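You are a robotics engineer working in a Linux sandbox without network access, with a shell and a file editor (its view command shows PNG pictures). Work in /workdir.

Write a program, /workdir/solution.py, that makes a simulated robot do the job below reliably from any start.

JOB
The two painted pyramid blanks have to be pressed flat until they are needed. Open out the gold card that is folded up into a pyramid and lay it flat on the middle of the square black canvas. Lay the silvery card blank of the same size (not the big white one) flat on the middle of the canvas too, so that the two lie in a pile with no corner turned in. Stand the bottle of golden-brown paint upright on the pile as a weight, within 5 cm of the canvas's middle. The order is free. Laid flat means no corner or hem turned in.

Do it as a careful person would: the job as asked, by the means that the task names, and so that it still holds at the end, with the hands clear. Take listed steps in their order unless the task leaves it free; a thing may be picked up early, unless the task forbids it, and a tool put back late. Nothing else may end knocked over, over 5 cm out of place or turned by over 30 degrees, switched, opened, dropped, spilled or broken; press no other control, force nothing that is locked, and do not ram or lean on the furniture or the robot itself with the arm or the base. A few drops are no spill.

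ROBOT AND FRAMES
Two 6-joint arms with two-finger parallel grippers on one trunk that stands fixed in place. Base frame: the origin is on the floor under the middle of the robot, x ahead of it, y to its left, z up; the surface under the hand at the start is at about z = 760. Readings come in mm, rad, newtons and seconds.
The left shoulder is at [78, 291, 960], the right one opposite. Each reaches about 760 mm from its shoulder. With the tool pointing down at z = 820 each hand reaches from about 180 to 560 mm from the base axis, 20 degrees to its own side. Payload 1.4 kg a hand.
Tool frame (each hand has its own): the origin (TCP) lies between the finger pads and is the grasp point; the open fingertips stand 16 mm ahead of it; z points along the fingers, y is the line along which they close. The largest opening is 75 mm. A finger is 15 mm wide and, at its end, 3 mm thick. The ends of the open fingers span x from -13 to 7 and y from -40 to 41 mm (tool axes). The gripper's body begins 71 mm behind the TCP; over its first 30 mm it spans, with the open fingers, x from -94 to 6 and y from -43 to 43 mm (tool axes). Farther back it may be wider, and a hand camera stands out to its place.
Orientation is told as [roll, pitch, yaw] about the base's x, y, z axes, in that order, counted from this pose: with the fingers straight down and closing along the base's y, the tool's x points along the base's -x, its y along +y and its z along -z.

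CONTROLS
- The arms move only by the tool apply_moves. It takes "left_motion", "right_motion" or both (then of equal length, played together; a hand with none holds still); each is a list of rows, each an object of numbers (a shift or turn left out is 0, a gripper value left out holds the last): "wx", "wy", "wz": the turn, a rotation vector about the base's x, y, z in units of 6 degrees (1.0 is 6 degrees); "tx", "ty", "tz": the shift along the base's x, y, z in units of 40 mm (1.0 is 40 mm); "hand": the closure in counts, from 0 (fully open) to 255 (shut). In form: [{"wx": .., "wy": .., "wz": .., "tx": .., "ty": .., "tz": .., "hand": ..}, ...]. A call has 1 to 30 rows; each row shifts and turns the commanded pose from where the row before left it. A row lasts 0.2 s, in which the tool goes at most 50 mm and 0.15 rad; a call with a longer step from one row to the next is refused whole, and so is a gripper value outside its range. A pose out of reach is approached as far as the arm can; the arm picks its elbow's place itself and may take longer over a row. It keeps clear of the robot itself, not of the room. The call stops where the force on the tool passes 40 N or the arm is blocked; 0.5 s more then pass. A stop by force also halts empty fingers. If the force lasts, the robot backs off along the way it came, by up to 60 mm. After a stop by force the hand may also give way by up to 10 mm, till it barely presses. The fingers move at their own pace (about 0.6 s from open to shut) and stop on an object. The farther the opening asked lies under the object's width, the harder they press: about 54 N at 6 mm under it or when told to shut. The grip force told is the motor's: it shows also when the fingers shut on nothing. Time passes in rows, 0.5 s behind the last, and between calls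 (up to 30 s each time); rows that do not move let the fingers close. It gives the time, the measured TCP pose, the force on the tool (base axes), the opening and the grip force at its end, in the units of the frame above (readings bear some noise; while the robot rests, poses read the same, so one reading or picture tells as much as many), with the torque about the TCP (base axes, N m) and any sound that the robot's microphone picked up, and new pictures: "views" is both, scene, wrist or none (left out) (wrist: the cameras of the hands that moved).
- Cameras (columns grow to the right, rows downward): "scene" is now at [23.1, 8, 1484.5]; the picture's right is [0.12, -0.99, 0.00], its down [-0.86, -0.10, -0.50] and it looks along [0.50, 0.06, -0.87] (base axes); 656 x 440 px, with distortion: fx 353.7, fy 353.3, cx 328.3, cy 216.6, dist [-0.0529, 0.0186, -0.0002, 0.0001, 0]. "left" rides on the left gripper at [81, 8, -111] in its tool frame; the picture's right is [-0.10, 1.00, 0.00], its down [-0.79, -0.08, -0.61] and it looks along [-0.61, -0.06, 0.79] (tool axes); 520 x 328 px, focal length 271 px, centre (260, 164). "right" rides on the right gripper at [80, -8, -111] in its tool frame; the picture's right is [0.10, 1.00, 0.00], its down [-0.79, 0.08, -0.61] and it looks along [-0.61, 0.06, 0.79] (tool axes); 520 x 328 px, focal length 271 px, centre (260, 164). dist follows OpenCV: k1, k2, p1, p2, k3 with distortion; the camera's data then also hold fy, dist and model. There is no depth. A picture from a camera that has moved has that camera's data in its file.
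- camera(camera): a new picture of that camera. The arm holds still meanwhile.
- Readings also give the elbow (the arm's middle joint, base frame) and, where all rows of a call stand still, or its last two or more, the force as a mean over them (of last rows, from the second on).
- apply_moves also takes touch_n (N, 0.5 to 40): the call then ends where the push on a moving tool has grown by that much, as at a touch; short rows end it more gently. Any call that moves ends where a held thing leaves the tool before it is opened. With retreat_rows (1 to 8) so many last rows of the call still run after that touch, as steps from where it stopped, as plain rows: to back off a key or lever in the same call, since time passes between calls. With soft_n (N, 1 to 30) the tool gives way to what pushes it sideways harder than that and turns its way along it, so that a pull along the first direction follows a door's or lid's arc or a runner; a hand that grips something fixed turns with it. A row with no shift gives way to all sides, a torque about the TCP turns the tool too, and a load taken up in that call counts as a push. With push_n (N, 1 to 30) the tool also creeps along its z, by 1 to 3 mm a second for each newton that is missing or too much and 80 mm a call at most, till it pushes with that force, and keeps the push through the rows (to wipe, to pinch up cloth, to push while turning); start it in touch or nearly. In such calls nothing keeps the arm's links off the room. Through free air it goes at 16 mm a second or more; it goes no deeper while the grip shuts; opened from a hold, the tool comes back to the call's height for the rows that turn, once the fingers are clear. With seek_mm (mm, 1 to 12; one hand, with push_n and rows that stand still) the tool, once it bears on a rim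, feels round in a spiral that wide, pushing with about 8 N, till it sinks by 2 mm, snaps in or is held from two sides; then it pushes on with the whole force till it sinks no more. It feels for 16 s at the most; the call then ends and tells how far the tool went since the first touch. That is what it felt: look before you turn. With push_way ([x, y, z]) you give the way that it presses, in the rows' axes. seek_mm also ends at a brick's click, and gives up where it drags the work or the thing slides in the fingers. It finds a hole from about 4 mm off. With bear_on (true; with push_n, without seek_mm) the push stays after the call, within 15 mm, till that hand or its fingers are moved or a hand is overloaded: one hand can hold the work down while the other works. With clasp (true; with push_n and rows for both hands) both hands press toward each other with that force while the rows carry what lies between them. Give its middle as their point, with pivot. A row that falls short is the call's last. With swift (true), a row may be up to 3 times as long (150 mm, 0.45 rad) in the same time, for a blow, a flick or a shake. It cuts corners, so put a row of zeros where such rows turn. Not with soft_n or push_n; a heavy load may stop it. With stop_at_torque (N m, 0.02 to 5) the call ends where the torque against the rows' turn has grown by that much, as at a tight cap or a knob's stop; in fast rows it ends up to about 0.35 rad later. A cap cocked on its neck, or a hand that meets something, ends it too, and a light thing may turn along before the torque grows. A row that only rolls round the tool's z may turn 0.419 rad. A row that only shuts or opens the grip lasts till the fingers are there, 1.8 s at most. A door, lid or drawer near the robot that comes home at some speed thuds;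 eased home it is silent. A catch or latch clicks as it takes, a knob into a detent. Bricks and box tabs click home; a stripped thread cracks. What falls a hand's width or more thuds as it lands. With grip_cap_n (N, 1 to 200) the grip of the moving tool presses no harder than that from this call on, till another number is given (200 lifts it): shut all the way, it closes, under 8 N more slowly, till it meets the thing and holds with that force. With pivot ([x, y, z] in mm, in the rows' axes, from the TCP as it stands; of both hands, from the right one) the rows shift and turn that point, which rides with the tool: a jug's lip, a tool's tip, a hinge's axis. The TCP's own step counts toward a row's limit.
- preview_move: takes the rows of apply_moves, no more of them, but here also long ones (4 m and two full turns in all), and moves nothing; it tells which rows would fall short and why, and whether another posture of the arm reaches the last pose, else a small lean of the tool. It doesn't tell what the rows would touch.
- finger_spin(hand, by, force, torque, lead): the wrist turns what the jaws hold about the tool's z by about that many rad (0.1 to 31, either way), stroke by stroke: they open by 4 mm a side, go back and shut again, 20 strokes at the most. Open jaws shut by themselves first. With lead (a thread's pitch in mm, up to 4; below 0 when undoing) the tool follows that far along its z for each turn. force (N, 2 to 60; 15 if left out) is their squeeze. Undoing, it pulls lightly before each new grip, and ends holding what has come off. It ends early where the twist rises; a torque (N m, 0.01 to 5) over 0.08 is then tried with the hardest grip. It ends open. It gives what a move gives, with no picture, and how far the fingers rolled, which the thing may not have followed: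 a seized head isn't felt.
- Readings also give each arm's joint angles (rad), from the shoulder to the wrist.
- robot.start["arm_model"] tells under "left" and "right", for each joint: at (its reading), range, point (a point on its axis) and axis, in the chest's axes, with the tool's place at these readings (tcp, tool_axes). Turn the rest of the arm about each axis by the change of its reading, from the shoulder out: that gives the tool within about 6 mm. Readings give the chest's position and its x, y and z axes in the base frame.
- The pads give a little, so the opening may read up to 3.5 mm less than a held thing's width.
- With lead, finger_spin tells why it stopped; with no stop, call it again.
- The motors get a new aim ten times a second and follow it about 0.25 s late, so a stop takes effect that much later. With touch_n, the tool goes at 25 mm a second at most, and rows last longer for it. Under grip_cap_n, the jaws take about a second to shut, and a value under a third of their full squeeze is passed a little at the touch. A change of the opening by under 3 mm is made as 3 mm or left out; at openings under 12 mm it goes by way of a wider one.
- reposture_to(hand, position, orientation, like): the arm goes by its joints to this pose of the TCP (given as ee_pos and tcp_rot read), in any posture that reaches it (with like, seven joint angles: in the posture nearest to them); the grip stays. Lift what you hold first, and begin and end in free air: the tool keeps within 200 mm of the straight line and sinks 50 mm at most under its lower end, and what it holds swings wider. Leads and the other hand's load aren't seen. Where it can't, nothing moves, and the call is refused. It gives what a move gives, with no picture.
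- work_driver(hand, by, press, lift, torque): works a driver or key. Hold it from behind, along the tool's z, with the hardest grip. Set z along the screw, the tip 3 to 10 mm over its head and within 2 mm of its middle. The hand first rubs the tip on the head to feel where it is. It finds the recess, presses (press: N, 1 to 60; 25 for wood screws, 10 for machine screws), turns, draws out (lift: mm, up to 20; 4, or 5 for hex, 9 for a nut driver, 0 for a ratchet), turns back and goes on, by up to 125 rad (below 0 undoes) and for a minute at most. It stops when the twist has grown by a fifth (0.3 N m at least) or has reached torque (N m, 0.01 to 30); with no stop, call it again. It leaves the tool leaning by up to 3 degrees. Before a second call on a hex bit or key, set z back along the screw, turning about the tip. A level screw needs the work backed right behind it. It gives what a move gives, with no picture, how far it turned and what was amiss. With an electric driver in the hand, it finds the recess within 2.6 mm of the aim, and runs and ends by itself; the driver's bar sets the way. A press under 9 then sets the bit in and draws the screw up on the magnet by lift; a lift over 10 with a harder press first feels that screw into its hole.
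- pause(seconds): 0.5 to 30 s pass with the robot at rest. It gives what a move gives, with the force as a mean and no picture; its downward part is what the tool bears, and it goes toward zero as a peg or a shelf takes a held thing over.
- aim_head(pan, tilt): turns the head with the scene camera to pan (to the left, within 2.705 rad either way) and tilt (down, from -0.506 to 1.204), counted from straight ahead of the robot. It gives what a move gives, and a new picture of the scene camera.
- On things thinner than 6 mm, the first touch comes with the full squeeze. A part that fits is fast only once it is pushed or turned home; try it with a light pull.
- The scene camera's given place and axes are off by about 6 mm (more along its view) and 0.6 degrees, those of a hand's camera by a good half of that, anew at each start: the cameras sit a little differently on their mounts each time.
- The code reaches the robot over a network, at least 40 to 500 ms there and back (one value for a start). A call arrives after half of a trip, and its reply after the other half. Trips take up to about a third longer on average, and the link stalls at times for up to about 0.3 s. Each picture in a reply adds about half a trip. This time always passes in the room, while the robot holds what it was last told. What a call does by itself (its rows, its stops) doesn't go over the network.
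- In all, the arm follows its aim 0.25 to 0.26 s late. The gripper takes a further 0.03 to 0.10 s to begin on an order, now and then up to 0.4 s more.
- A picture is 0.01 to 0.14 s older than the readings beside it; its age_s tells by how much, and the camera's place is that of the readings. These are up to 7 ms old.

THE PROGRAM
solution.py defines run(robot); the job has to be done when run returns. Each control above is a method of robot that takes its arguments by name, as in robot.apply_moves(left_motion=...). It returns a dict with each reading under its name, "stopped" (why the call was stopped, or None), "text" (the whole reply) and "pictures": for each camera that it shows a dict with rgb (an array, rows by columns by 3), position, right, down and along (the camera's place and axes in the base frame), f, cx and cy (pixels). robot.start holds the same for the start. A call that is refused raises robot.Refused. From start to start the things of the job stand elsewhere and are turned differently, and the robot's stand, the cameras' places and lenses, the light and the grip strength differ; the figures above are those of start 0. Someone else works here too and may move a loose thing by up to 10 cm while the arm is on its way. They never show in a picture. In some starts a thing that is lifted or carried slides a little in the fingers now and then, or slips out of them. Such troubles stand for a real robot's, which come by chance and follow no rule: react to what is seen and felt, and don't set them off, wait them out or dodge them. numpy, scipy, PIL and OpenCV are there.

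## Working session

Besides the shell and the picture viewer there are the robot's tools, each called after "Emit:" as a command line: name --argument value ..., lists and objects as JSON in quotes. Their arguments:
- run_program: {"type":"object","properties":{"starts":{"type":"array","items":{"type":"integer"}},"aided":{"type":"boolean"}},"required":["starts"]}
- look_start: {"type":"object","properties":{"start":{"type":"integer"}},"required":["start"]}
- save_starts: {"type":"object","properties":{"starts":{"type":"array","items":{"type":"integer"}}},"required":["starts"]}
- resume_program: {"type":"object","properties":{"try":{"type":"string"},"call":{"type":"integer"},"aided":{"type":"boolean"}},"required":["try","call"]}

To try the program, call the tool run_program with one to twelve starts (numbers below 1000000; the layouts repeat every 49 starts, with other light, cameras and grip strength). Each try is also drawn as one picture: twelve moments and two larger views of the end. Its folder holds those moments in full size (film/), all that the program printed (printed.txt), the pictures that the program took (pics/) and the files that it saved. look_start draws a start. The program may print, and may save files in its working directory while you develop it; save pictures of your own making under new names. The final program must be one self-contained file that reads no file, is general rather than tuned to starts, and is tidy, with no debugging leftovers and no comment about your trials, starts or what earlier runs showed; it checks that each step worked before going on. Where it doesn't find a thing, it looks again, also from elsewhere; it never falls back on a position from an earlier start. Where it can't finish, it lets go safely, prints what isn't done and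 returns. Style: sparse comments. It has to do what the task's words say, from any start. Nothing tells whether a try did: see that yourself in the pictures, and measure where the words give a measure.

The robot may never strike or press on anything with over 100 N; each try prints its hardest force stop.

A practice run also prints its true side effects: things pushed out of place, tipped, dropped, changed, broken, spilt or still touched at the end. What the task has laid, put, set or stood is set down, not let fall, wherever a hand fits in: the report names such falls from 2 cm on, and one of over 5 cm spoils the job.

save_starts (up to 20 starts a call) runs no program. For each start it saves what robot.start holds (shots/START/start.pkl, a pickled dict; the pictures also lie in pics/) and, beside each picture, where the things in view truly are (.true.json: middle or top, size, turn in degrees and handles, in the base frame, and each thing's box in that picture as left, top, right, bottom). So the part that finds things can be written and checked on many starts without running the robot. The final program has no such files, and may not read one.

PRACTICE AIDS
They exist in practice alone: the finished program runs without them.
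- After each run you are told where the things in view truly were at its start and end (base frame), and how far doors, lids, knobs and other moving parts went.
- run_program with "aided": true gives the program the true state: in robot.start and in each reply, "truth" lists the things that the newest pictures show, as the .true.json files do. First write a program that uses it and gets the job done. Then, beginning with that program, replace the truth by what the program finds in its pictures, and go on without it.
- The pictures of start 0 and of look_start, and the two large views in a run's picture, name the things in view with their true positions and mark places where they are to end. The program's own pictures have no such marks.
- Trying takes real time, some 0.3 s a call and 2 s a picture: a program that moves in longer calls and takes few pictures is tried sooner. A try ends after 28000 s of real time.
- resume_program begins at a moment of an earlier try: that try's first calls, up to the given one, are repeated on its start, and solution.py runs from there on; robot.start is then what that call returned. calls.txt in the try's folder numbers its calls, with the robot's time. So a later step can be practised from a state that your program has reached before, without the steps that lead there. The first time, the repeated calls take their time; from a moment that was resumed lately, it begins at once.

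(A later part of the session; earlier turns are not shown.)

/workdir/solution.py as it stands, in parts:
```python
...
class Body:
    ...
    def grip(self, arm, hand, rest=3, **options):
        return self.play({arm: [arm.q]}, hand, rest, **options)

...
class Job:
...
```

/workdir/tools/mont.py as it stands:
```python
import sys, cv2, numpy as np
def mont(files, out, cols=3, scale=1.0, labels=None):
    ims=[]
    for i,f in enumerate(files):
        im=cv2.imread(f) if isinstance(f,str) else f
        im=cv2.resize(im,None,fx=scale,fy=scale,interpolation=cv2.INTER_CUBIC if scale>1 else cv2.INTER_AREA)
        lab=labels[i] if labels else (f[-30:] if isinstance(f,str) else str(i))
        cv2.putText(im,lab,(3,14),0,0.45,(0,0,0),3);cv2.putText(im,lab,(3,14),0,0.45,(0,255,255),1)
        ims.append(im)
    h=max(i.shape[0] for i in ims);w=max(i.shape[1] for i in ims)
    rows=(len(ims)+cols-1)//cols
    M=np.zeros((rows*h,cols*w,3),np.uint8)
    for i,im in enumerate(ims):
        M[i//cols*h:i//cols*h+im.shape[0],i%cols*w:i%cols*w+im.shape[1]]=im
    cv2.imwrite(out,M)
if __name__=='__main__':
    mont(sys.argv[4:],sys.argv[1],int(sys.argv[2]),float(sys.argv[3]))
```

```bash
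cd /workdir && cat src/e_job.py; cat src/z_dev.py
```

```text
from d_plan import *

TRAVEL_Z = 945.0
SCOOP_OPENING = 30.0
CAP_Z = 91.0
PAD = np.array([-4.0, 0.0, 7.0])
SHUT_FINGERS = np.array([[6, 0, 20], [6, -48, -71], [6, 48, -71]], float)
STILL = np.zeros(3)
TRACE = lambda *words: None  #dev


class Job:
    def __init__(self, robot):
        self.robot, self.body = robot, Body(robot)
        self.left, self.right = self.body.left, self.body.right
        self.mount, self.last, self.felt_table, self.slack = {}, None, TABLE_Z + 8, 14.0

    # Moving and feeling

    def must(self, done):
        if not done:
            raise Trouble("a move was stopped")

    def other(self, arm):
        return self.right if arm is self.left else self.left

    def travel(self, goals, **options):
        """Goes up, over and down to the poses."""
        paths = {}
        for arm, (p, R) in goals.items():
            path, here = [arm.q], arm.pose()[0]
            for back in (0, 25, 50):
                if arm.pose(path[-1])[0][2] < TRAVEL_Z - 10:
                    path += arm.line(at_height(here - back * heading(arm.bearing(here)), TRAVEL_Z), step=25) or []
            q = arm.solve(at_height(p, max(p[2], TRAVEL_Z)), R)
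            if q is None:
                raise Trouble("a place is out of reach")
            path += arm.swing(q, path[-1])
            descent = arm.line(p, q=q)
            paths[arm] = descent and path + descent
        self.must(self.body.play(paths, **options))

    def rest_pose(self, arm, back=0):
        side = 1 if arm is self.left else -1
        return np.array([260 - back, side * 470, 1050]), tool(side * 35, 15)

    def height(self, arm):
        return arm.measured(self.body.reply)[0][2]

    def touch_down(self, arm, press, **options):
        """Lowers the hand till it stops sinking, and leaves it told to go deeper by press."""
        lag = np.inf
        for _ in range(24):
            before = self.height(arm)
            self.body.shift(arm, -7 * UP, step=7.5)
            level = self.height(arm)
            held = level - arm.pose()[0][2] - lag
            if before - level < 2.5 and held > 6:
                break
            lag = min(lag, level - arm.pose()[0][2])
        else:
            raise Trouble("no surface is felt")
        self.body.shift(arm, (held - press) * UP, step=5, rest=1, **options)
        for _ in range(3):
            if self.height(arm) > level + 0.8:
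                self.body.shift(arm, -2 * UP, rest=1, **options)
        TRACE("touch", arm.side, "tip z", round(level + 16 * arm.pose()[1][2, 2]), "lag", round(lag), "held", round(held), "now", round(self.height(arm) - level, 1))  #dev
        return level

    def creep(self, arm, way, level):
        """Slides a fingertip over the table in short steps, easing off where it sticks and sinking where it floats."""
        def behind():
            return (arm.pose()[0] - arm.measured(self.body.reply)[0]) @ way / np.linalg.norm(way)

        steps, usual = int(np.linalg.norm(way) / 6) + 1, behind()
        log = []  #dev
        for _ in range(steps):
            rise = 2.0 if behind() > usual + 4.5 else -1.5 if self.height(arm) > level + 0.8 else 0.0
            self.must(self.body.shift(arm, way / steps + rise * UP, step=4))
            log.append("%.0f/%.1f/%.0f" % (behind() - usual, self.height(arm) - level, np.linalg.norm(self.body.reply["right_contact_force"])))  #dev
        TRACE("creep", *log)  #dev

    # Looking

    def survey(self):
        """Clears the hands away and finds the things, if need be with the head turned elsewhere."""
        for back, pan, tilt in ((0, 0.0, 0.95), (60, -0.25, 0.85), (60, 0.25, 1.05)):
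            self.travel({arm: self.rest_pose(arm, back) for arm in (self.left, self.right)})
            self.robot.aim_head(pan=pan, tilt=tilt)
            scene = self.look()
            if not scene.missing():
                self.last = scene
                return scene
        raise Trouble("not found: " + ", ".join(scene.missing()))

    def look(self):
        return Scene(self.robot.camera(camera="scene")["pictures"]["scene"], self.last)

    def hand_view(self, arm):
        return View(self.body.reply["pictures"][arm.side], arm.measured(self.body.reply)[1] @ self.mount.get(arm, STILL))

    def lower_finger(self, arm, behind=0.0):
        """The point of the lower finger's tip that the hand's camera sees."""
        p, R = arm.measured(self.body.reply)
        return p + R @ [5, -self.body.opening(arm) / 2 - 1.5, 16 - behind]

    def learn_mount(self, arm):
        """Finds how the hand's camera sits from where the lower fingertip shows."""
        view, tip = View(self.body.reply["pictures"][arm.side]), self.lower_finger(arm)
        pixel = find_fingertip(view, tip, self.lower_finger(arm, 40))
        if pixel is not None:
            ray = view.ray(pixel)
            seen = view.origin + ray * np.linalg.norm(tip - view.origin) / np.linalg.norm(ray)
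            self.mount[arm] = (tip - seen) @ arm.measured(self.body.reply)[1]
        TRACE("mount", np.round(self.mount.get(arm, 0), 1))  #dev

    # Drawing the silver blank onto the canvas, with the pyramid riding on it

    def approach(self, corner, crease):
        return crease + np.clip(wrap(self.right.bearing(corner) - crease), -18, 18)

    def room_needed(self, scene, corner, crease):
        """The least shift of the silver blank that lets a finger get at its corner past the canvas."""
        rim = to_points(complex(*corner[:2]) + Carry.RIM * np.exp(1j * np.radians(crease)))

        def cost(shift):
            lane = corner + shift - np.outer(np.arange(0, 71, 10), heading(self.approach(corner + shift, crease)))
            blocked = max(scene.on_canvas(lane).max() + 16, 0)
            if not shift.any():
                return 1000 * blocked
            return (np.linalg.norm(shift) + 20 * blocked + 3 * max(scene.on_canvas(rim + shift).max() + 10, 0)
                    + shortfall(scene.free_space(rim + shift).min(), 15)
                    + 2 * max(flat_distance(corner + shift, self.right.points[0]) - 660, 0))

        return min(grid(np.arange(-40, 111, 10.0), np.arange(-100, 101, 10.0), [0]), key=cost)

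    def fetch_cards(self, scene):
        body = self.body
        corner, crease = scene.on_silver(-CARD_HALF, -CARD_HALF), wrap(scene.silver[2] + 45)
        room = self.room_needed(scene, corner, crease)
        az = self.approach(corner + room, crease)
        carry = Carry(scene, self.right, corner + room, crease, az)
        TRACE("room", room.round(), "az", round(az), "bottle gap", round(carry.bottle_gap), (carry.turns[::6] + crease).round(), carry.report)  #dev
        if carry.bottle_gap < 25 and self.move_bottle_aside(scene, carry.grips):
            return
        self.pin_silver(scene, room)
        pixel = self.hover_at_corner(corner + room, crease, az, not room.any())
        try:
            level = self.scoop_corner(pixel, crease, az)
            self.must(body.shift(self.left, 50 * UP))
            self.travel({self.left: self.rest_pose(self.left)})
            self.draw_silver(scene, carry, level + 20)
        finally:
            body.shift(self.right, 2 * UP, hand=counts(16), rest=3)
            body.shift(self.right, -40 * heading(azimuth(self.right.pose()[1][:, 2])) + 4 * UP, step=10)

    def pin_silver(self, scene, room):
        """Pins the blank with the left hand; if room is needed before its corner, both hands draw it back."""
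        spots = {self.left: scene.on_silver(-70, 64)}
        if room.any():
            spots[self.right] = scene.on_silver(-66, -66)
        goals = {}
        for arm, spot in spots.items():
            points = [spot + 60 * UP, spot, spot + room + 12 * heading(scene.silver[2]), spot + room + 60 * UP]
            options = [(arm.bearing(spot), tilt, 90) for tilt in (40, 46, 52, 58)]
            R = choose_stance(scene, arm, self.other(arm), points, options)
            goals[arm] = spot - 16 * R[:, 2] + 42 * UP, R
        self.travel(goals, hand=SHUT)
        for arm in spots:
            level = self.touch_down(arm, 8)
        if room.any():
            self.felt_table = level + 16 * self.right.pose()[1][2, 2] + TABLE_Z - spots[self.right][2]
            self.must(self.body.play({arm: arm.line(arm.pose()[0] + room, step=8) for arm in spots}))
            self.body.shift(self.right, 45 * UP)

    def hover_at_corner(self, corner, crease, az, from_afar):
        """Holds the open right hand over the blank's corner; gives the corner's pixel in the hand's picture."""
        arm, R = self.right, tool(az, SCOOP_TILT, 90)
        corner = corner + (self.felt_table - TABLE_Z) * UP
        hover = corner - R @ [5, -SCOOP_OPENING / 2 - 1.5, 16] - 25 * heading(az) + 32 * UP
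        options = dict(hand=counts(SCOOP_OPENING), rest=2, views="wrist")
        if from_afar:
            self.travel({arm: (hover, R)}, **options)
        else:
            self.must(self.body.slide(arm, hover, R, **options))
        self.learn_mount(arm)
        pixel = find_corner(self.hand_view(arm), corner, crease)
        if pixel is None:
            raise Trouble("the silver card's corner is not where it was")
        TRACE("hover corner", (self.hand_view(arm).hit(pixel, corner[2] + 2) - corner).round())  #dev
        return pixel

    def scoop_corner(self, pixel, crease, az):
        """Slides the right hand's lower finger under the corner and shuts; gives the hand's height on the table."""
        body, arm, view = self.body, self.right, self.hand_view(self.right)
        ahead, aside = heading(az), heading(az + 90)
        miss = view.hit(pixel, self.felt_table + 3) - self.lower_finger(arm)
        for attempt in range(4):
            body.shift(arm, at_height(miss - 15 * ahead + 5 * aside, -5 if attempt == 0 else 0), step=8)
            level = self.touch_down(arm, 4, views="wrist")
            finger, close = self.lower_finger(arm), self.hand_view(arm)
            corner = view.hit(pixel, finger[2] + 2)
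            seen = find_corner(close, corner, crease)
            if seen is not None and flat_distance(close.hit(seen, corner[2]), corner) < 18:
                view, pixel, corner = close, seen, close.hit(seen, corner[2])
            miss = corner - finger
            TRACE("miss ahead %.1f aside %.1f" % (miss @ ahead, miss @ aside), view is close)  #dev
            if 5 < miss @ ahead < 26 and abs(miss @ aside + 5) < 3.5:
                break
            body.shift(arm, 22 * UP, step=10)
        else:
            raise Trouble("the finger did not come to the silver card's corner")
        self.creep(arm, (miss @ ahead + 9) * ahead, level)
        self.must(body.shift(arm, 13 * ahead + 6 * UP, step=4))
        body.shift(arm, 4 * UP, hand=SHUT, rest=4)
        TRACE("grip", body.opening(arm))  #dev
        if not self.holds_card():
            raise Trouble("the silver card's corner was missed")
        return level

    def holds_card(self):
        return 0.15 < self.body.opening(self.right) < 6

    def draw_silver(self, scene, carry, z):
        body, arm = self.body, self.right
        bottle = find_bottle(View(self.robot.camera(camera="scene")["pictures"]["scene"]), scene.bottle[2])
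        if bottle is not None and 25 < flat_distance(bottle, scene.bottle) < 130:
            raise Trouble("the bottle has been moved")
        self.must(body.slide(arm, at_height(arm.pose()[0], z), step=8))
        p, R = arm.pose()
        path = [arm.q]
        for grip, turn in zip(carry.grips, carry.turns):
            path += arm.line(p + grip - carry.grips[0], rot_z(turn) @ R, 16, path[-1]) or []
        cut = CUT.pop() if CUT else 1  #dev
        path = path[:int(len(path) * cut)]  #dev
        drawn = body.play({arm: path}, rest=1)
        drawn = drawn and cut == 1  #dev
        for blank in (scene.silver, scene.gold):
            blank[2] += wrap(azimuth(arm.pose()[1][:, 2]) - azimuth(R[:, 2]))
        TRACE("carried", body.opening(arm))  #dev
        if not drawn or not self.holds_card():
            raise Trouble("the silver card was not brought all the way")
        scene = self.look()
        if scene.silver is not None and 8 < np.linalg.norm(scene.miss(scene.silver)) < 60:
            body.shift(arm, scene.miss(scene.silver), step=8)

    # Pressing and sliding the cards

    def finger_on(self, scene, arm, spot, press, way=STILL):
        """Presses the shut fingers down on a spot of the cards, in a stance that can slide it the given way."""
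        body, side = self.body, 1 if arm is self.right else -1
        options = [(arm.bearing(spot) + side * turn, tilt, side * roll)
                   for tilt in (30, 40, 20) for turn in (20, 40, 0, -20, 65, 90) for roll in (90, -90)]
        low = at_height(spot, scene.surface(spot) - 10)
        R = choose_stance(scene, arm, self.other(arm), [spot + 60 * UP, low, low + way], options)
        over = spot + 30 * UP - 16 * R[:, 2]
        lookouts = [at_height(over + 45 * R[:, 0] - back * R[:, 2], CANVAS_Z + 165) for back in (120, 60, 0)]
        lookout = next((point for point in lookouts if arm.solve(point, R) is not None), over + 60 * UP)
        self.travel({arm: (lookout, R)}, hand=SHUT, rest=2, views="wrist")
        shift = seen_shift(self.hand_view(arm), scene.pile(), spot, lookout + SHUT_FINGERS @ R.T)
        TRACE("gold shift", arm.side, "stance", round(azimuth(R[:, 2]) - arm.bearing(spot)), round(np.degrees(np.arccos(-R[2, 2]))), None if shift is None else shift.round(), round(MATCH[-1], 2))  #dev
        if shift is None or np.linalg.norm(shift) > 50:
            raise Trouble("the cards are not where they were")
        over += at_height(shift, 0)
        self.must(body.play({arm: arm.line(at_height(over, max(over[2], CANVAS_Z + 125)))}))
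        self.must(body.slide(arm, over))
        self.must(body.slide(arm, at_height(over, scene.surface(spot) + 28 - 16 * R[2, 2]), step=7))
        self.touch_down(arm, press)

    def slide_by(self, scene, arm, spot, way):
        self.finger_on(scene, arm, spot, 7, way)
        start = arm.measured(self.body.reply)[0]
        self.must(self.body.shift(arm, way, step=6))
        TRACE("slid", way.round(), (arm.measured(self.body.reply)[0] - start).round())  #dev

    def open_gold(self, scene):
        """A press on its middle face, just behind the apex, spreads the pyramid."""
        self.finger_on(scene, self.left, scene.on_gold(180, 18), 8)

    def slide_gold(self, scene, way):
        """Slides the gold blank, and with it the silver one unless that is pinned."""
        spots = np.array([scene.on_gold(az, radius) for az in range(60, 301, 20) for radius in range(30, 111, 10)])
        margin = np.min([on_blank(scene.gold, spots), scene.on_canvas(spots), scene.on_canvas(spots + way)], 0)
        merit = 3 * np.minimum(margin, 28) - np.linalg.norm(spots - scene.on_gold(180, 40), axis=1)
        self.slide_by(scene, self.left, spots[merit.argmax()], way)

    def bare_silver(self, scene, way, gold_way=STILL):
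        """The spot of the silver blank that stays best on the canvas and beside the gold one, and by how much."""
        spots = np.array([scene.on_silver(x, y) for x, y in grid(*[np.arange(-96, 97, 8)] * 2)])
        margin = np.min([on_blank(scene.silver, spots), scene.on_canvas(spots), scene.on_canvas(spots + way)]
                        + [-on_blank(scene.gold, spots - share * gold_way) for share in (0, 0.5, 1)], 0)
        return spots[margin.argmax()], margin.max()

    # The bottle

    def bottle_stances(self, scene, goal):
        """The right hand's orientations for taking the bottle and for setting it down at the goal."""
        arm = self.right
        for tilt in (30, 38, 46, 54, 62):
            try:
                return [choose_stance(scene, arm, self.left,
                                      [at_height(cap, TRAVEL_Z), cap + 20 * heading(arm.bearing(cap))],
                                      [(arm.bearing(cap) + turn, tilt, 0) for turn in (0, 15, -15, 30, -30, 45, 60)], 0)
                        for cap in (scene.bottle + CAP_Z * UP, goal + CAP_Z * UP)]
            except Trouble:
                continue
        raise Trouble("the bottle is out of reach")

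    def take_bottle(self, foot, R):
        """Nears the bottle's cap look by look and grips it; gives where the hand found the bottle's foot."""
        body, arm = self.body, self.right
        self.travel({arm: (foot + CAP_Z * UP - R @ PAD - 140 * R[:, 2], R)}, hand=0, rest=2, views="wrist")
        if arm not in self.mount:
            self.learn_mount(arm)
        for parts, spread, short in ((BOTTLE, 20, 65), (BOTTLE, 12, 25), (CAP, 8, 0), (CAP, 5, 0), (CAP, 5, 0)):
            seen = find_bottle_close(self.hand_view(arm), foot, parts, spread)
            if seen is None or flat_distance(seen, foot) > 3 * spread:
                raise Trouble("the bottle is not where it was")
            foot = seen
            miss = foot + CAP_Z * UP - R @ PAD - short * R[:, 2] - arm.measured(body.reply)[0]
            TRACE("bottle tilt", round(np.degrees(np.arccos(-R[2, 2]))), "miss", (miss @ R).round(), round(MATCH[-1], 2))  #dev
            if np.linalg.norm(miss) < 3.5:
                break
            self.must(body.shift(arm, miss, step=10 + short / 8, rest=2, views="wrist"))
        body.grip(arm, SHUT, rest=4)
        TRACE("cap", body.opening(arm))  #dev
        if not self.holds_bottle():
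            raise Trouble("the bottle's cap was missed")
        return foot

    def holds_bottle(self):
        return 28 < self.body.opening(self.right) < 42 and self.body.reply["right_finger_force"] > 5

    def bottle_route(self, scene, goal):
        """Places for the bottle's foot: close over the table and the pile, and round other things."""
        shares = np.linspace(0, 1, 25)[:, None]
        straight = scene.bottle + shares * (goal - scene.bottle)
        bow = np.sin(np.pi * shares) * heading(azimuth(goal - scene.bottle) + 90)
        for width in (0, 30, -30, 60, -60, 100, -100):
            feet = straight + width * bow
            free = scene.free_space(feet)
            if free.min() >= min(BOTTLE_RADIUS + 10, free[0] - 5, free[-1] - 5):
                feet[:, 2] = np.interp(scene.on_canvas(feet), (-110, -70), (TABLE_Z, CANVAS_Z + 6)) + 16
                return feet
        return np.array([at_height(foot, CLUTTER_TOP + 16) for foot in straight])

    def move_bottle(self, scene, goal):
        body, arm = self.body, self.right
        first, final = self.bottle_stances(scene, goal)
        feet = self.bottle_route(scene, goal)
        try:
            shift = at_height(self.take_bottle(scene.bottle, first) - scene.bottle, 0)
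            offset, path = arm.pose()[0] - scene.bottle, [arm.q]
            for share, foot in zip(np.linspace(0, 1, len(feet)), feet):
                R = rot(share * rotvec(final @ first.T)) @ first
                path += arm.line(foot + offset - share * shift / 2, R, 20, path[-1]) or []
            carried = body.play({arm: path})
            TRACE("bottle over", body.opening(arm), body.reply["right_finger_force"], "top", feet[:, 2].max())  #dev
            if not carried or not self.holds_bottle():
                raise Trouble("the bottle was not brought all the way")
        finally:
            if self.holds_bottle():
                self.touch_down(arm, 3)
                body.grip(arm, counts(48))
            body.grip(arm, 0, rest=2)
            if self.height(arm) < TRAVEL_Z - 20:
                body.shift(arm, -55 * arm.pose()[1][:, 2], step=12)

    def move_bottle_aside(self, scene, busy):
        """Stands the bottle on a free place far from the busy points; False if it has no better place."""
        spots = grid(np.arange(330, 720, 15.0), np.arange(-450, 0, 15.0), [TABLE_Z])
        to_busy = np.linalg.norm(spots[:, None, :2] - busy[:, :2], axis=-1).min(1)
        merit = (np.minimum(to_busy, 270) + 3 * np.minimum(scene.free_space(spots), 75)
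                 + 3 * np.minimum(-scene.on_canvas(spots), 75) - 0.2 * np.linalg.norm(spots - scene.bottle, axis=1)
                 - 3 * np.maximum(np.linalg.norm((spots - self.right.points[0])[:, :2], axis=1) - 620, 0))
        goal = spots[merit.argmax()]
        TRACE("aside to", goal)  #dev
        if flat_distance(goal, scene.bottle) < 25:
            return False
        self.move_bottle(scene, goal)
        return True

    def weigh_down(self, scene):
        """Holds the springy gold blank flat by a face off the bottle's way, and stands the bottle over its apex."""
        coming = azimuth(scene.bottle - scene.middle) - scene.gold[2]
        face = next(az for az in (180, 270, 90) if abs(wrap(az - coming)) > 65)
        self.finger_on(scene, self.left, scene.on_gold(face, 72), 5)
        self.move_bottle(scene, at_height((scene.gold[:2] + scene.middle[:2]) / 2, CANVAS_Z + 2))

    # The whole job

    def undone(self, scene):
        """What is not as the job asks."""
        checks = {f"the {name} card is not on the canvas's middle": np.linalg.norm(scene.miss(blank)) > self.slack + 14
                  for name, blank in (("gold", scene.gold), ("silver", scene.silver))}
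        checks["the gold card does not lie flat"] = scene.gold[3] > FLAT_HEIGHT
        checks["the bottle does not stand on the canvas's middle"] = flat_distance(scene.bottle, scene.middle) > 34
        return [words for words, failed in checks.items() if failed]

    def next_step(self, scene):
        to_gold, to_silver = scene.miss(scene.gold), scene.miss(scene.silver)
        piled = scene.on_canvas(scene.gold) > 50 and flat_distance(scene.gold, scene.silver) < 80
        if scene.on_canvas(scene.bottle) > -BOTTLE_RADIUS and self.move_bottle_aside(scene, scene.middle[None]):
            return
        if np.linalg.norm(to_silver) > 45 and not piled:
            spot, margin = self.bare_silver(scene, to_silver)
            TRACE("bare", (spot - scene.middle).round(), round(margin))  #dev
            return self.slide_by(scene, self.right, spot, to_silver) if margin > 18 else self.fetch_cards(scene)
        if scene.gold[3] > OPEN_HEIGHT:
            return self.open_gold(scene)
        apart = to_gold - to_silver
        spot, margin = self.bare_silver(scene, STILL, apart)
        if np.linalg.norm(apart) > self.slack + 10 and margin > 14:
            TRACE("pin", (spot - scene.middle).round(), round(margin))  #dev
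            self.slack = min(self.slack + 3, 32)
            self.finger_on(scene, self.right, spot, 9)
            return self.slide_gold(scene, apart)
        if np.linalg.norm(to_gold + to_silver) / 2 > self.slack:
            self.slack = min(self.slack + 3, 32)
            return self.slide_gold(scene, (to_gold + to_silver) / 2)
        return self.weigh_down(scene)


def run(robot):
    job, undone, troubles, weighings = Job(robot), ["the things were not found"], 0, 0
    for steps_left in range(20, -1, -1):
        try:
            scene = job.survey()
            undone = job.undone(scene)
            if flat_distance(scene.bottle, scene.middle) < 45:
                weighings += 1
            if not undone or weighings > 2 or not steps_left or troubles > 7:
                break
            job.next_step(scene)
        except (Trouble, robot.Refused) as trouble:
            print("Trouble:", trouble)
            troubles += 1
            if troubles > 9:
                break
            if str(trouble).startswith("not found"): break  #dev
    print("Not done: " + "; ".join(undone) if undone else "Done.")
import pickle, copy, time
np.set_printoptions(suppress=True, linewidth=200)
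REC, TRUTH, LOG = [], {}, open('log.txt', 'w')
def TRACE(*w):
    print(*w, file=LOG, flush=True)
    if VERBOSE: print(*w)
def _truth():
    T, o = TRUTH, ''
    try:
        c = np.array(T['black canvas panel']['centre'][:2]); o += f"can {c} "
        for k, n in (('sil', 'top silver blank'), ('gold', 'folded gold pyramid')):
            t = T[n]; C = np.array(t['own_corners'], float)
            m = least_squares(lambda a: np.linalg.norm(C - a, axis=1) - 152.7, np.r_[C.mean(0)[:2], t['top_z'] + 1]).x
            o += f"{k} {(m[:2] - c).round()} c{np.linalg.norm(np.array(t['centre'][:2]) - c):.0f} az {azimuth(C[0] + C[1] - C[2] - C[3]):.0f} top {t['top_z'] - 760:.0f} open {t['lies_open']} "
        w = T.get('big white pyramid blank'); o += f"w {np.array(w['centre'][:2])} " if w else ''
        b = T['gold paint bottle']; o += f"bot {np.array(b['centre'][:2]) - c} z {b['foot_top_z'][0] - 760} tilt {b['tilt']}"
    except KeyError: pass
    return o.replace('. ', ' ').replace('.]', ']')
class Spy:
    def __init__(s, robot): s.robot, s.start, s.Refused, s.n = robot, robot.start, robot.Refused, 0
    def __getattr__(s, name):
        def call(**k):
            r = getattr(s.robot, name)(**k); s.n += 1
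            LAST.update(r)
            for t in r.get('truth') or []: TRUTH[t['name']] = t
            if r.get('stopped') or 'out of reach' in r['text']: TRACE('  STOP call', s.n, r.get('stopped'), r['text'][:160] if not r.get('stopped') else '')
            if r.get('pictures') and name != 'aim_head':
                import sys
                f = sys._getframe(1); names = []
                while f: names.append(f.f_code.co_name); f = f.f_back
                tag = next(n for n in names if n not in ('play', 'slide', 'shift', 'grip', 'travel', 'look'))
                P = {c: {a: (cv2.imencode('.png', v)[1] if a == 'rgb' else v) for a, v in p.items()} for c, p in r['pictures'].items()}
                REC.append((tag, P, copy.deepcopy(TRUTH), {a: v for a, v in LAST.items() if a not in ('pictures', 'truth', 'text')}))
                pickle.dump(REC, open('rec.pkl', 'wb'))
            SPY[0] = s.n
            return r
        return call
SPY, LAST = [0], {}
_look, _run = Job.look, run
def look(self):
    MATCH.clear(); s = _look(self); c = s.canvas if s.canvas is not None else np.zeros(3)
    f = lambda p: None if p is None else np.r_[p[:2] - c[:2], p[2:]].round().astype(int).tolist()
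    TRACE(f'[{SPY[0]}] LOOK can', c.round(), 'sil', f(s.silver), 'gold', f(s.gold), 'bot', f(s.bottle), np.round(MATCH, 2))
    if TRUTH: TRACE('    TRUE', _truth())
    return s
Job.look = look
_print = print
def run(robot):
    global print
    def print(*w, **k):
        if not k and not VERBOSE: _print(*w, file=LOG, flush=True)
        _print(*w, **k)
    for t in robot.start.get('truth') or []: TRUTH[t['name']] = t
    _run(Spy(robot))
VERBOSE = False
CUT = None
```

```bash
cd /workdir && ls runs | tail -12 && cat runs/026_start112/log.txt | cut -c1-220 && cat tools/rec.py && cat tools/brief.py
```

```text
024_start97
025_start60
025_start72
025_start80
026_start100
026_start102
026_start104
026_start105
026_start106
026_start110
026_start112
026_start117
[3] LOOK can [375. -27.  -2.] sil [308, 170, 345, 0] gold [343, 179, 176, 88] bot [304, -243, 760] [0.96 0.83 0.72 0.75]
    TRUE can [385 -37] sil [309 169] c337 az -15 top 7 open 1.0 gold [346 179] c385 az 178 top 91 open 0.73 w [564 436] bot [ 306 -244] z 0.0 tilt 0
bare [190. 102. -15.] -51
room [40.  0.  0.] az 35 bottle gap 186 [30. 35. 45. 57. 64. 69.] {'slant': 44, 'strain': 0, 'stand': 15, 'clutter': 62, 'beside': 16}
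touch left tip z 774 lag -5 held 11 now 0.6
touch right tip z 749 lag -3 held 12 now 0.7
mount 0
hover corner [ 12. -13.   2.]
touch right tip z 761 lag -2 held 8 now 0.0
miss ahead 0.6 aside -3.1 True
touch right tip z 760 lag -1 held 6 now 0.6
miss ahead 14.1 aside -3.8 True
creep 1/0.0/7 1/-0.2/9 0/0.1/8 1/0.3/9
grip 0.0
Trouble: the silver card's corner was missed
[53] LOOK can [375. -27.  -2.] sil [356, 177, 347, 0] gold [355, 185, 180, 88] bot [303, -243, 760] [0.95 0.83 0.71 0.72]
    TRUE can [385 -37] sil [361 177] c385 az -12 top 3 open 1.0 gold [357 188] c401 az -178 top 87 open 0.75 w [564 436] bot [ 306 -244] z 0.0 tilt 0
bare [241. 105. -15.] -102
room [0. 0. 0.] az 34 bottle gap 187 [32. 35. 47. 57. 65. 70.] {'slant': 46, 'strain': 0, 'stand': 15, 'clutter': 61, 'beside': 16}
touch left tip z 774 lag -3 held 9 now 0.3
mount [0.3 2.7 0.4]
hover corner [11. -9.  2.]
touch right tip z 761 lag -1 held 7 now 0.7
miss ahead 18.6 aside -4.3 True
creep 0/0.0/9 1/0.2/8 1/0.2/8 1/0.2/9 2/0.3/13
grip 0.0
Trouble: the silver card's corner was missed
[82] LOOK can [375. -27.  -2.] sil [369, 187, 351, 0] gold [366, 197, 184, 88] bot [304, -243, 760] [0.95 0.83 0.73 0.72]
    TRUE can [385 -37] sil [374 189] c401 az -8 top 3 open 1.0 gold [368 199] c417 az -174 top 87 open 0.75 w [564 436] bot [ 306 -244] z 0.0 tilt 0
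bare [260. 106. -15.] -120
room [0. 0. 0.] az 33 bottle gap 180 [36. 38. 52. 59. 70. 72.] {'slant': 45, 'strain': 0, 'stand': 15, 'clutter': 60, 'beside': 18}
touch left tip z 774 lag -4 held 10 now 0.1
mount [0.4 2.5 0.4]
hover corner [12. -9.  2.]
touch right tip z 761 lag -1 held 7 now 0.3
miss ahead 17.0 aside -1.7 True
creep -0/0.0/10 1/0.1/8 1/0.1/9 1/0.2/8 1/0.2/10
grip 0.0
Trouble: the silver card's corner was missed
[113] LOOK can [375. -27.  -2.] sil [381, 197, 355, 0] gold [378, 206, 187, 88] bot [303, -242, 760] [0.96 0.83 0.73 0.72]
    TRUE can [385 -37] sil [387 197] c415 az -4 top 3 open 1.0 gold [380 208] c431 az -170 top 87 open 0.75 w [564 436] bot [ 306 -244] z 0.0 tilt 0
bare [277. 110. -15.] -137
room [0. 0. 0.] az 33 bottle gap 176 [40. 41. 53. 66. 72. 73.] {'slant': 50, 'strain': 0, 'stand': 15, 'clutter': 59, 'beside': 18}
touch left tip z 775 lag -3 held 10 now 0.5
mount [-0.1  2.7  0.2]
hover corner [ 10. -11.   2.]
touch right tip z 761 lag -1 held 7 now 0.4
miss ahead 18.5 aside -3.5 True
creep 1/1.7/10 2/-0.1/9 1/-0.2/14 2/-0.2/16 1/-0.1/13
grip 0.0
Trouble: the silver card's corner was missed
[142] LOOK can [375. -27.  -2.] sil [391, 202, 359, 0] gold [386, 211, 191, 88] bot [303, -243, 760] [0.95 0.83 0.74 0.72]
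    TRUE can [385 -37] sil [395 204] c425 az -1 top 3 open 1.0 gold [388 214] c441 az -167 top 87 open 0.75 w [564 436] bot [ 306 -244] z 0.0 tilt 0
bare [296. 268. -15.] -150
room [0. 0. 0.] az 32 bottle gap 169 [44. 45. 61. 69. 74. 75.] {'slant': 42, 'strain': 0, 'stand': 15, 'clutter': 59, 'beside': 21}
touch left tip z 774 lag -3 held 9 now 0.7
mount [0.3 2.8 0.4]
hover corner [11. -9.  2.]
touch right tip z 761 lag 3 held 11 now 0.1
miss ahead 14.3 aside -1.7 True
creep 0/0.0/12 0/0.0/12 -0/-0.1/8 -0/0.2/9
grip 0.0
Trouble: the silver card's corner was missed
[172] LOOK can [375. -27.  -2.] sil [398, 208, 361, 0] gold [393, 217, 194, 88] bot [303, -243, 760] [0.96 0.83 0.73 0.71]
    TRUE can [385 -37] sil [404 210] c435 az 3 top 3 open 1.0 gold [396 220] c450 az -163 top 87 open 0.76 w [564 436] bot [ 306 -244] z 0.0 tilt 0
bare [300. 270. -15.] -154
room [0. 0. 0.] az 31 bottle gap 119 [46. 46. 69. 78. 91. 95.] {'slant': 42, 'strain': 0, 'stand': 91, 'clutter': 13, 'beside': 17}
touch left tip z 774 lag -2 held 8 now 0.2
mount [0.1 2.6 0.2]
hover corner [ 14. -13.   2.]
touch right tip z 761 lag 1 held 12 now 0.6
miss ahead 16.5 aside -0.8 True
touch right tip z 761 lag 2 held 7 now 0.5
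miss ahead 16.2 aside -6.0 True
creep 1/1.1/6 1/-0.1/9 1/-0.2/8 1/-3.6/10 9/-23.2/1
Trouble: a pose is out of reach
[208] LOOK can [375. -27.  -2.] sil [407, 208, 364, 0] gold [398, 220, 195, 88] bot [303, -242, 760] [0.95 0.83 0.73 0.72]
    TRUE can [385 -37] sil [409 211] c440 az 4 top 3 open 1.0 gold [401 221] c456 az -162 top 87 open 0.75 w [564 436] bot [ 306 -244] z 0.0 tilt 0
bare [306. 282. -15.] -159
room [0. 0. 0.] az 31 bottle gap 128 [49. 49. 66. 82. 91. 95.] {'slant': 45, 'strain': 0, 'stand': 85, 'clutter': 13, 'beside': 20}
touch left tip z 774 lag -3 held 10 now 0.2
mount [0.5 2.5 0.5]
hover corner [10. -8.  2.]
touch right tip z 761 lag 0 held 7 now 0.7
miss ahead 18.5 aside -4.0 True
Trouble: a pose is out of reach
[235] LOOK can [375. -27.  -2.] sil [411, 209, 364, 0] gold [402, 221, 196, 88] bot [303, -242, 760] [0.95 0.83 0.72 0.71]
    TRUE can [385 -37] sil [415 213] c446 az 4 top 3 open 1.0 gold [405 223] c460 az -162 top 87 open 0.75 w [564 436] bot [ 306 -244] z 0.0 tilt 0
bare [310. 283. -15.] -163
room [0. 0. 0.] az 31 bottle gap 119 [49. 49. 73. 83. 92. 96.] {'slant': 42, 'strain': 0, 'stand': 92, 'clutter': 15, 'beside': 21}
touch left tip z 775 lag -5 held 12 now 0.6
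mount [0.6 2.8 0.6]
hover corner [11. -8.  2.]
touch right tip z 761 lag 1 held 12 now 0.8
miss ahead 18.8 aside -0.6 True
touch right tip z 761 lag 3 held 8 now 0.7
miss ahead 15.2 aside -5.7 True
Trouble: a pose is out of reach
[270] LOOK can [375. -27.  -2.] sil [400, 182, 355, 0] gold [394, 194, 187, 88] bot [303, -243, 760] [0.96 0.83 0.71 0.71]
    TRUE can [385 -37] sil [404 184] c425 az -4 top 3 open 1.0 gold [396 195] c439 az -170 top 87 open 0.77 w [564 436] bot [ 306 -244] z 0.0 tilt 0
Not done: the gold card is not on the canvas's middle; the silver card is not on the canvas's middle; the gold card does not lie flat; the bottle does not stand on the canvas's middle
import sys,glob,pickle,cv2,numpy as np,re
sys.path.insert(0,'/workdir/tools')
from mont import mont
def load(pattern,tags,cam):
    out=[]
    for r in sorted(glob.glob('/workdir/runs/'+pattern+'*')):
        try: R=pickle.load(open(r+'/rec.pkl','rb'))
        except Exception: continue
        for tag,P,T,rep in R:
            if re.fullmatch(tags,tag) and cam in P:
                p=dict(P[cam]);p['rgb']=cv2.imdecode(p['rgb'],1);out.append((r.split('/')[-1],tag,p,T,rep))
    return out
if __name__=='__main__':
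    # pattern tags cam cols scale [x0 y0 x1 y1]
    D=load(*sys.argv[1:4]);box=list(map(int,sys.argv[6:10]))
    ims=[d[2]['rgb'][:,:,::-1].copy() for d in D]
    if box: ims=[i[box[1]:box[3],box[0]:box[2]] for i in ims]
    mont(ims,'/workdir/view/a.png',int(sys.argv[4]),float(sys.argv[5]),[d[0].replace('start','')+' '+d[1] for d in D])
import sys,glob,re
# compact per-run summary
for d in sorted(glob.glob('/workdir/runs/'+sys.argv[1]+'*')):
    L=open(d+'/log.txt').read().split('\n');o=[]
    for l in L:
        if l.startswith('room'): o.append(re.sub(r'\s+',' ',re.sub(r"'\w+': ",'',l)).replace('.',''))
        elif l.startswith('miss ahead'): w=l.split();o.append(f'm{float(w[2]):.0f},{float(w[4]):.0f}'+('' if w[5]=='True' else '?'))
        elif l.startswith('creep'): o.append('cr%d'%max(int(w.split('/')[2]) for w in l.split()[1:]))
        elif l.startswith(('grip','cap ','aside','carried','pin','bare','slid')): o.append(l)
        elif l.startswith('gold shift'): o.append('G'+l.split()[2][0]+l.split()[-1])
        elif l.startswith('bottle tilt'): o.append('B'+l.split()[-1])
        elif 'STOP' in l: o.append(l.strip()[:90])
        elif l.startswith(('Trouble','Not')): o.append('!!'+l)
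    T=[l for l in L if 'TRUE' in l] or [l for l in L if 'LOOK' in l]
    print('==',d.split('/')[-1],re.sub(r' +',' ','|'.join(o)).replace('. ',' ').replace('.]',']')[:int(sys.argv[2]) if len(sys.argv)>2 else 900]);print('  END',T[-1].strip()[:200])
```

```bash
cd /workdir && python tools/rec.py 026_start112 'hover_at_corner|touch_down' right 4 0.8 && ls runs/026_start112 runs/026_start112/film
```

```text
runs/026_start112:
calls.txt
film
film.png
log.txt
pics
printed.txt
rec.pkl
solution.py

runs/026_start112/film:
00_0s.png
01_38s.png
02_72s.png
03_97s.png
04_138s.png
05_190s.png
06_256s.png
07_318s.png
08_384s.png
09_438s.png
10_492s.png
11_502s.png
```

View /workdir/view/a.png

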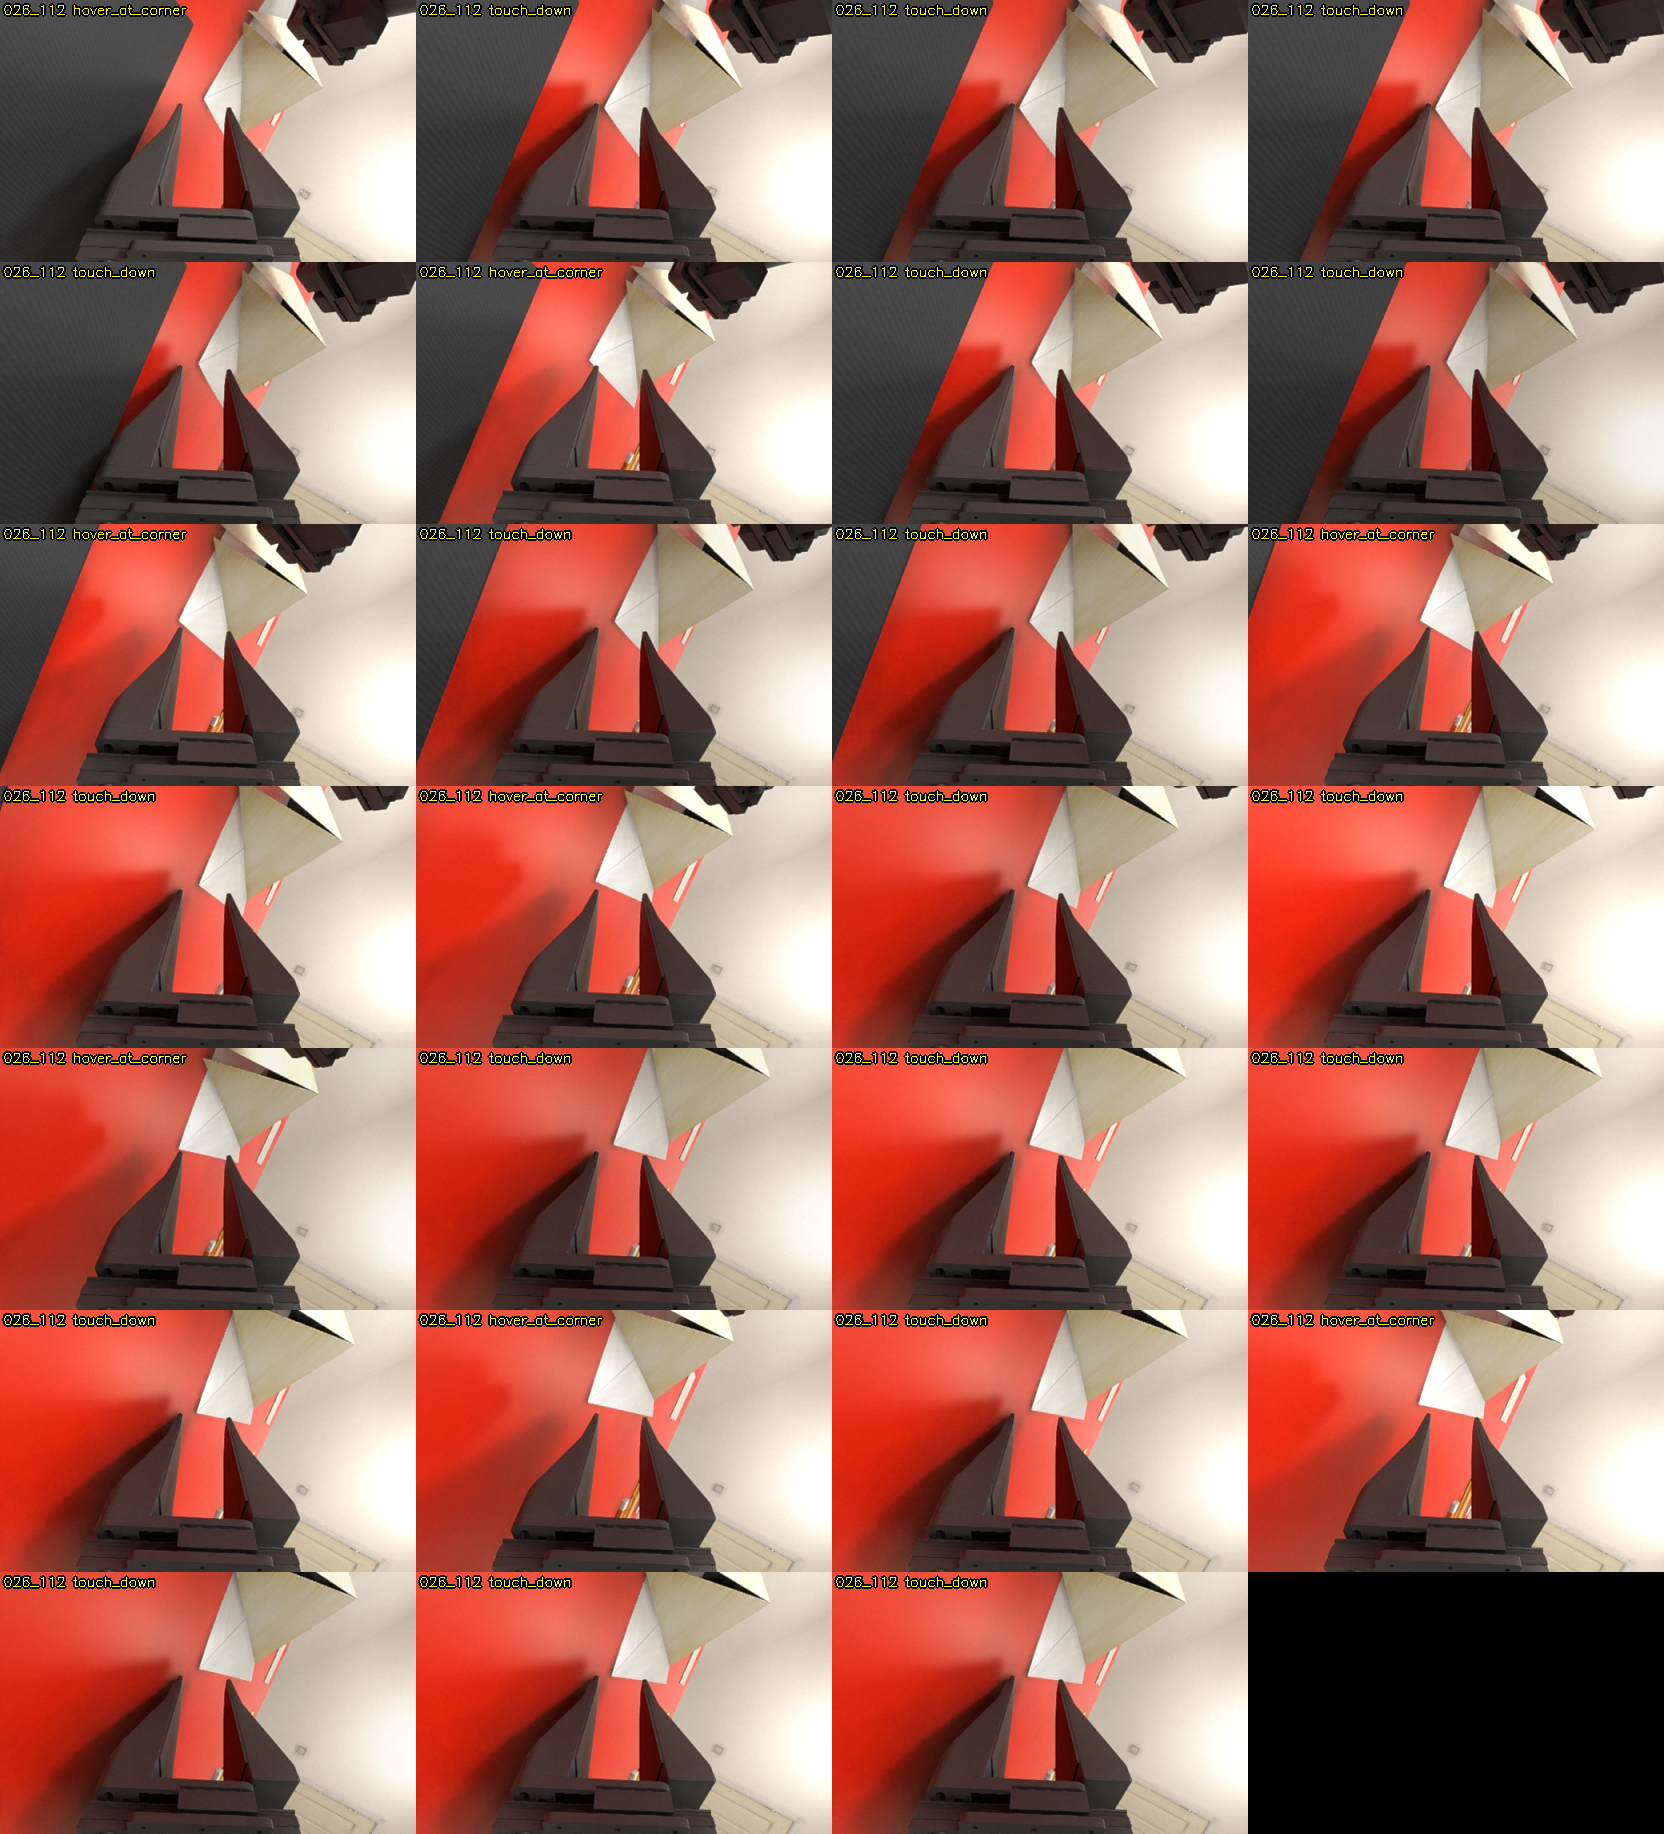

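```bash
cd /workdir && sed -n 50,58p runs/026_start112/calls.txt | cut -c1-200; cat build.py; cat tools/ed.py; grep -h "touch left" runs/02[3-6]*/log.txt | awk '{print $5}' | sort -n | uniq -c | tr '\n' ' '; grep -h -A12 "^room" runs/02[3-6]*/log.txt | grep -E "^grip" | sort | uniq -c
```

```text
50 80.2 s apply_moves
51 81.1 s apply_moves
52 82.4 s aim_head
53 82.8 s camera
54 96.8 s apply_moves
55 97.8 s apply_moves
56 98.8 s apply_moves
57 99.7 s apply_moves
58 100.7 s apply_moves
import sys,glob,re
final='final' in sys.argv
parts=[]
for f in sorted(glob.glob('/workdir/src/[a-y]_*.py'))+([] if final else ['/workdir/src/z_dev.py']):
    L=[l for l in open(f).read().split('\n') if not re.match(r'from [a-z]_\w+ import \*',l) and not (final and l.endswith('#dev'))]
    parts.append('\n'.join(L).strip('\n'))
s=parts[0]
for p in parts[1:]: s+='\n\n\n'+p
open('/workdir/solution.py','w').write(s+'\n')
compile(s,'solution.py','exec')
def ed(f,*pairs):
    f='/workdir/src/'+f;s=open(f).read()
    for a,b in zip(pairs[::2],pairs[1::2]):
        assert s.count(a)==1,(s.count(a),a)
        s=s.replace(a,b)
    open(f,'w').write(s)
def cut(f,start,end,new):
    f='/workdir/src/'+f;s=open(f).read();i=s.index(start);j=s.index(end,i+1) if end else len(s)
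    open(f,'w').write(s[:i]+new+s[j:])
      1 749       1 750       1 753       1 756       2 757       3 759       1 760       1 762       1 763       2 764       3 767       1 768       4 769       4 770       2 772       6 774       5 775       6 777      14 778       2 779       3 780      12 781      13 782       3 783       3 784       2 786       1 787       5 grip 0.0
      1 grip 0.3
      1 grip 0.4
      1 grip 1.0
      7 grip 1.4
      6 grip 1.5
      1 grip 1.6
      2 grip 1.7
```

```bash
cd /workdir && python tools/rec.py 026_start112 'touch_down' right 7 2.4 190 90 290 190
```

```text
(no output)
```

View /workdir/view/a.png

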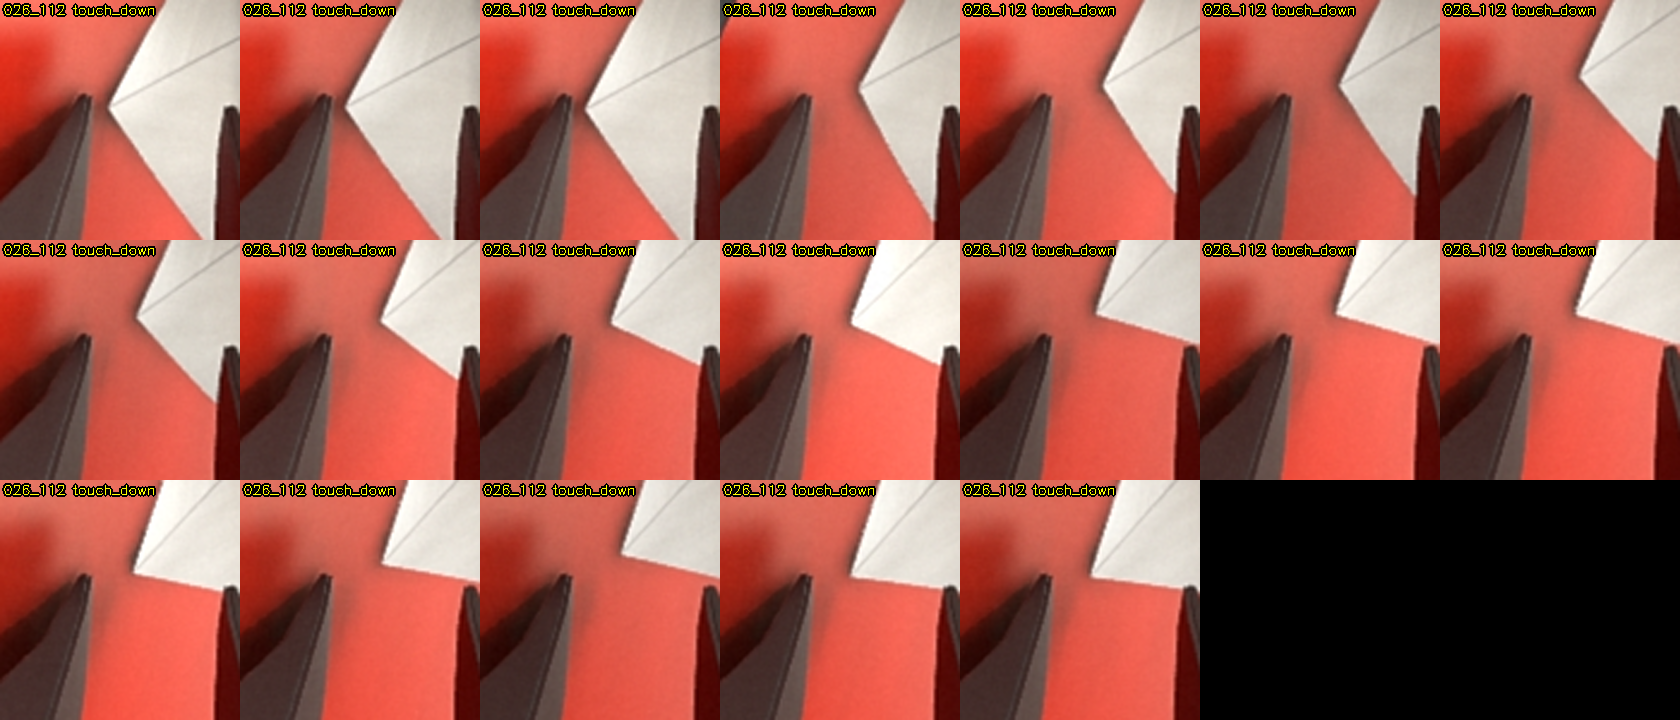

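```bash
cd /workdir && cp -r src src_v3 && cat > tools/exp.py <<'EOF'
import sys,subprocess
# python tools/exp.py file.py  -> dev build + appended experiment
subprocess.run(['python','/workdir/build.py'])
open('/workdir/solution.py','a').write('\n'+open(sys.argv[1]).read())
EOF
cat > /tmp/e1.py <<'EOF'
_creep=Job.creep
def creep(self,arm,way,level):
    _creep(self,arm,way,level)
    self.body.grip(arm,None,rest=1,views='both')
    self.body.robot.camera(camera='left')
Job.creep=creep
_holds=Job.holds_card
def holds_card(self):
    self.body.grip(self.right,None,rest=1,views='both')
    self.body.robot.camera(camera='left')
    raise SystemExit
Job.holds_card=holds_card
_r2=run
def run(robot):
    global VERBOSE
    VERBOSE=True
    try:_r2(robot)
    except SystemExit: pass
EOF
python tools/exp.py /tmp/e1.py
```

```text
(no output)
```

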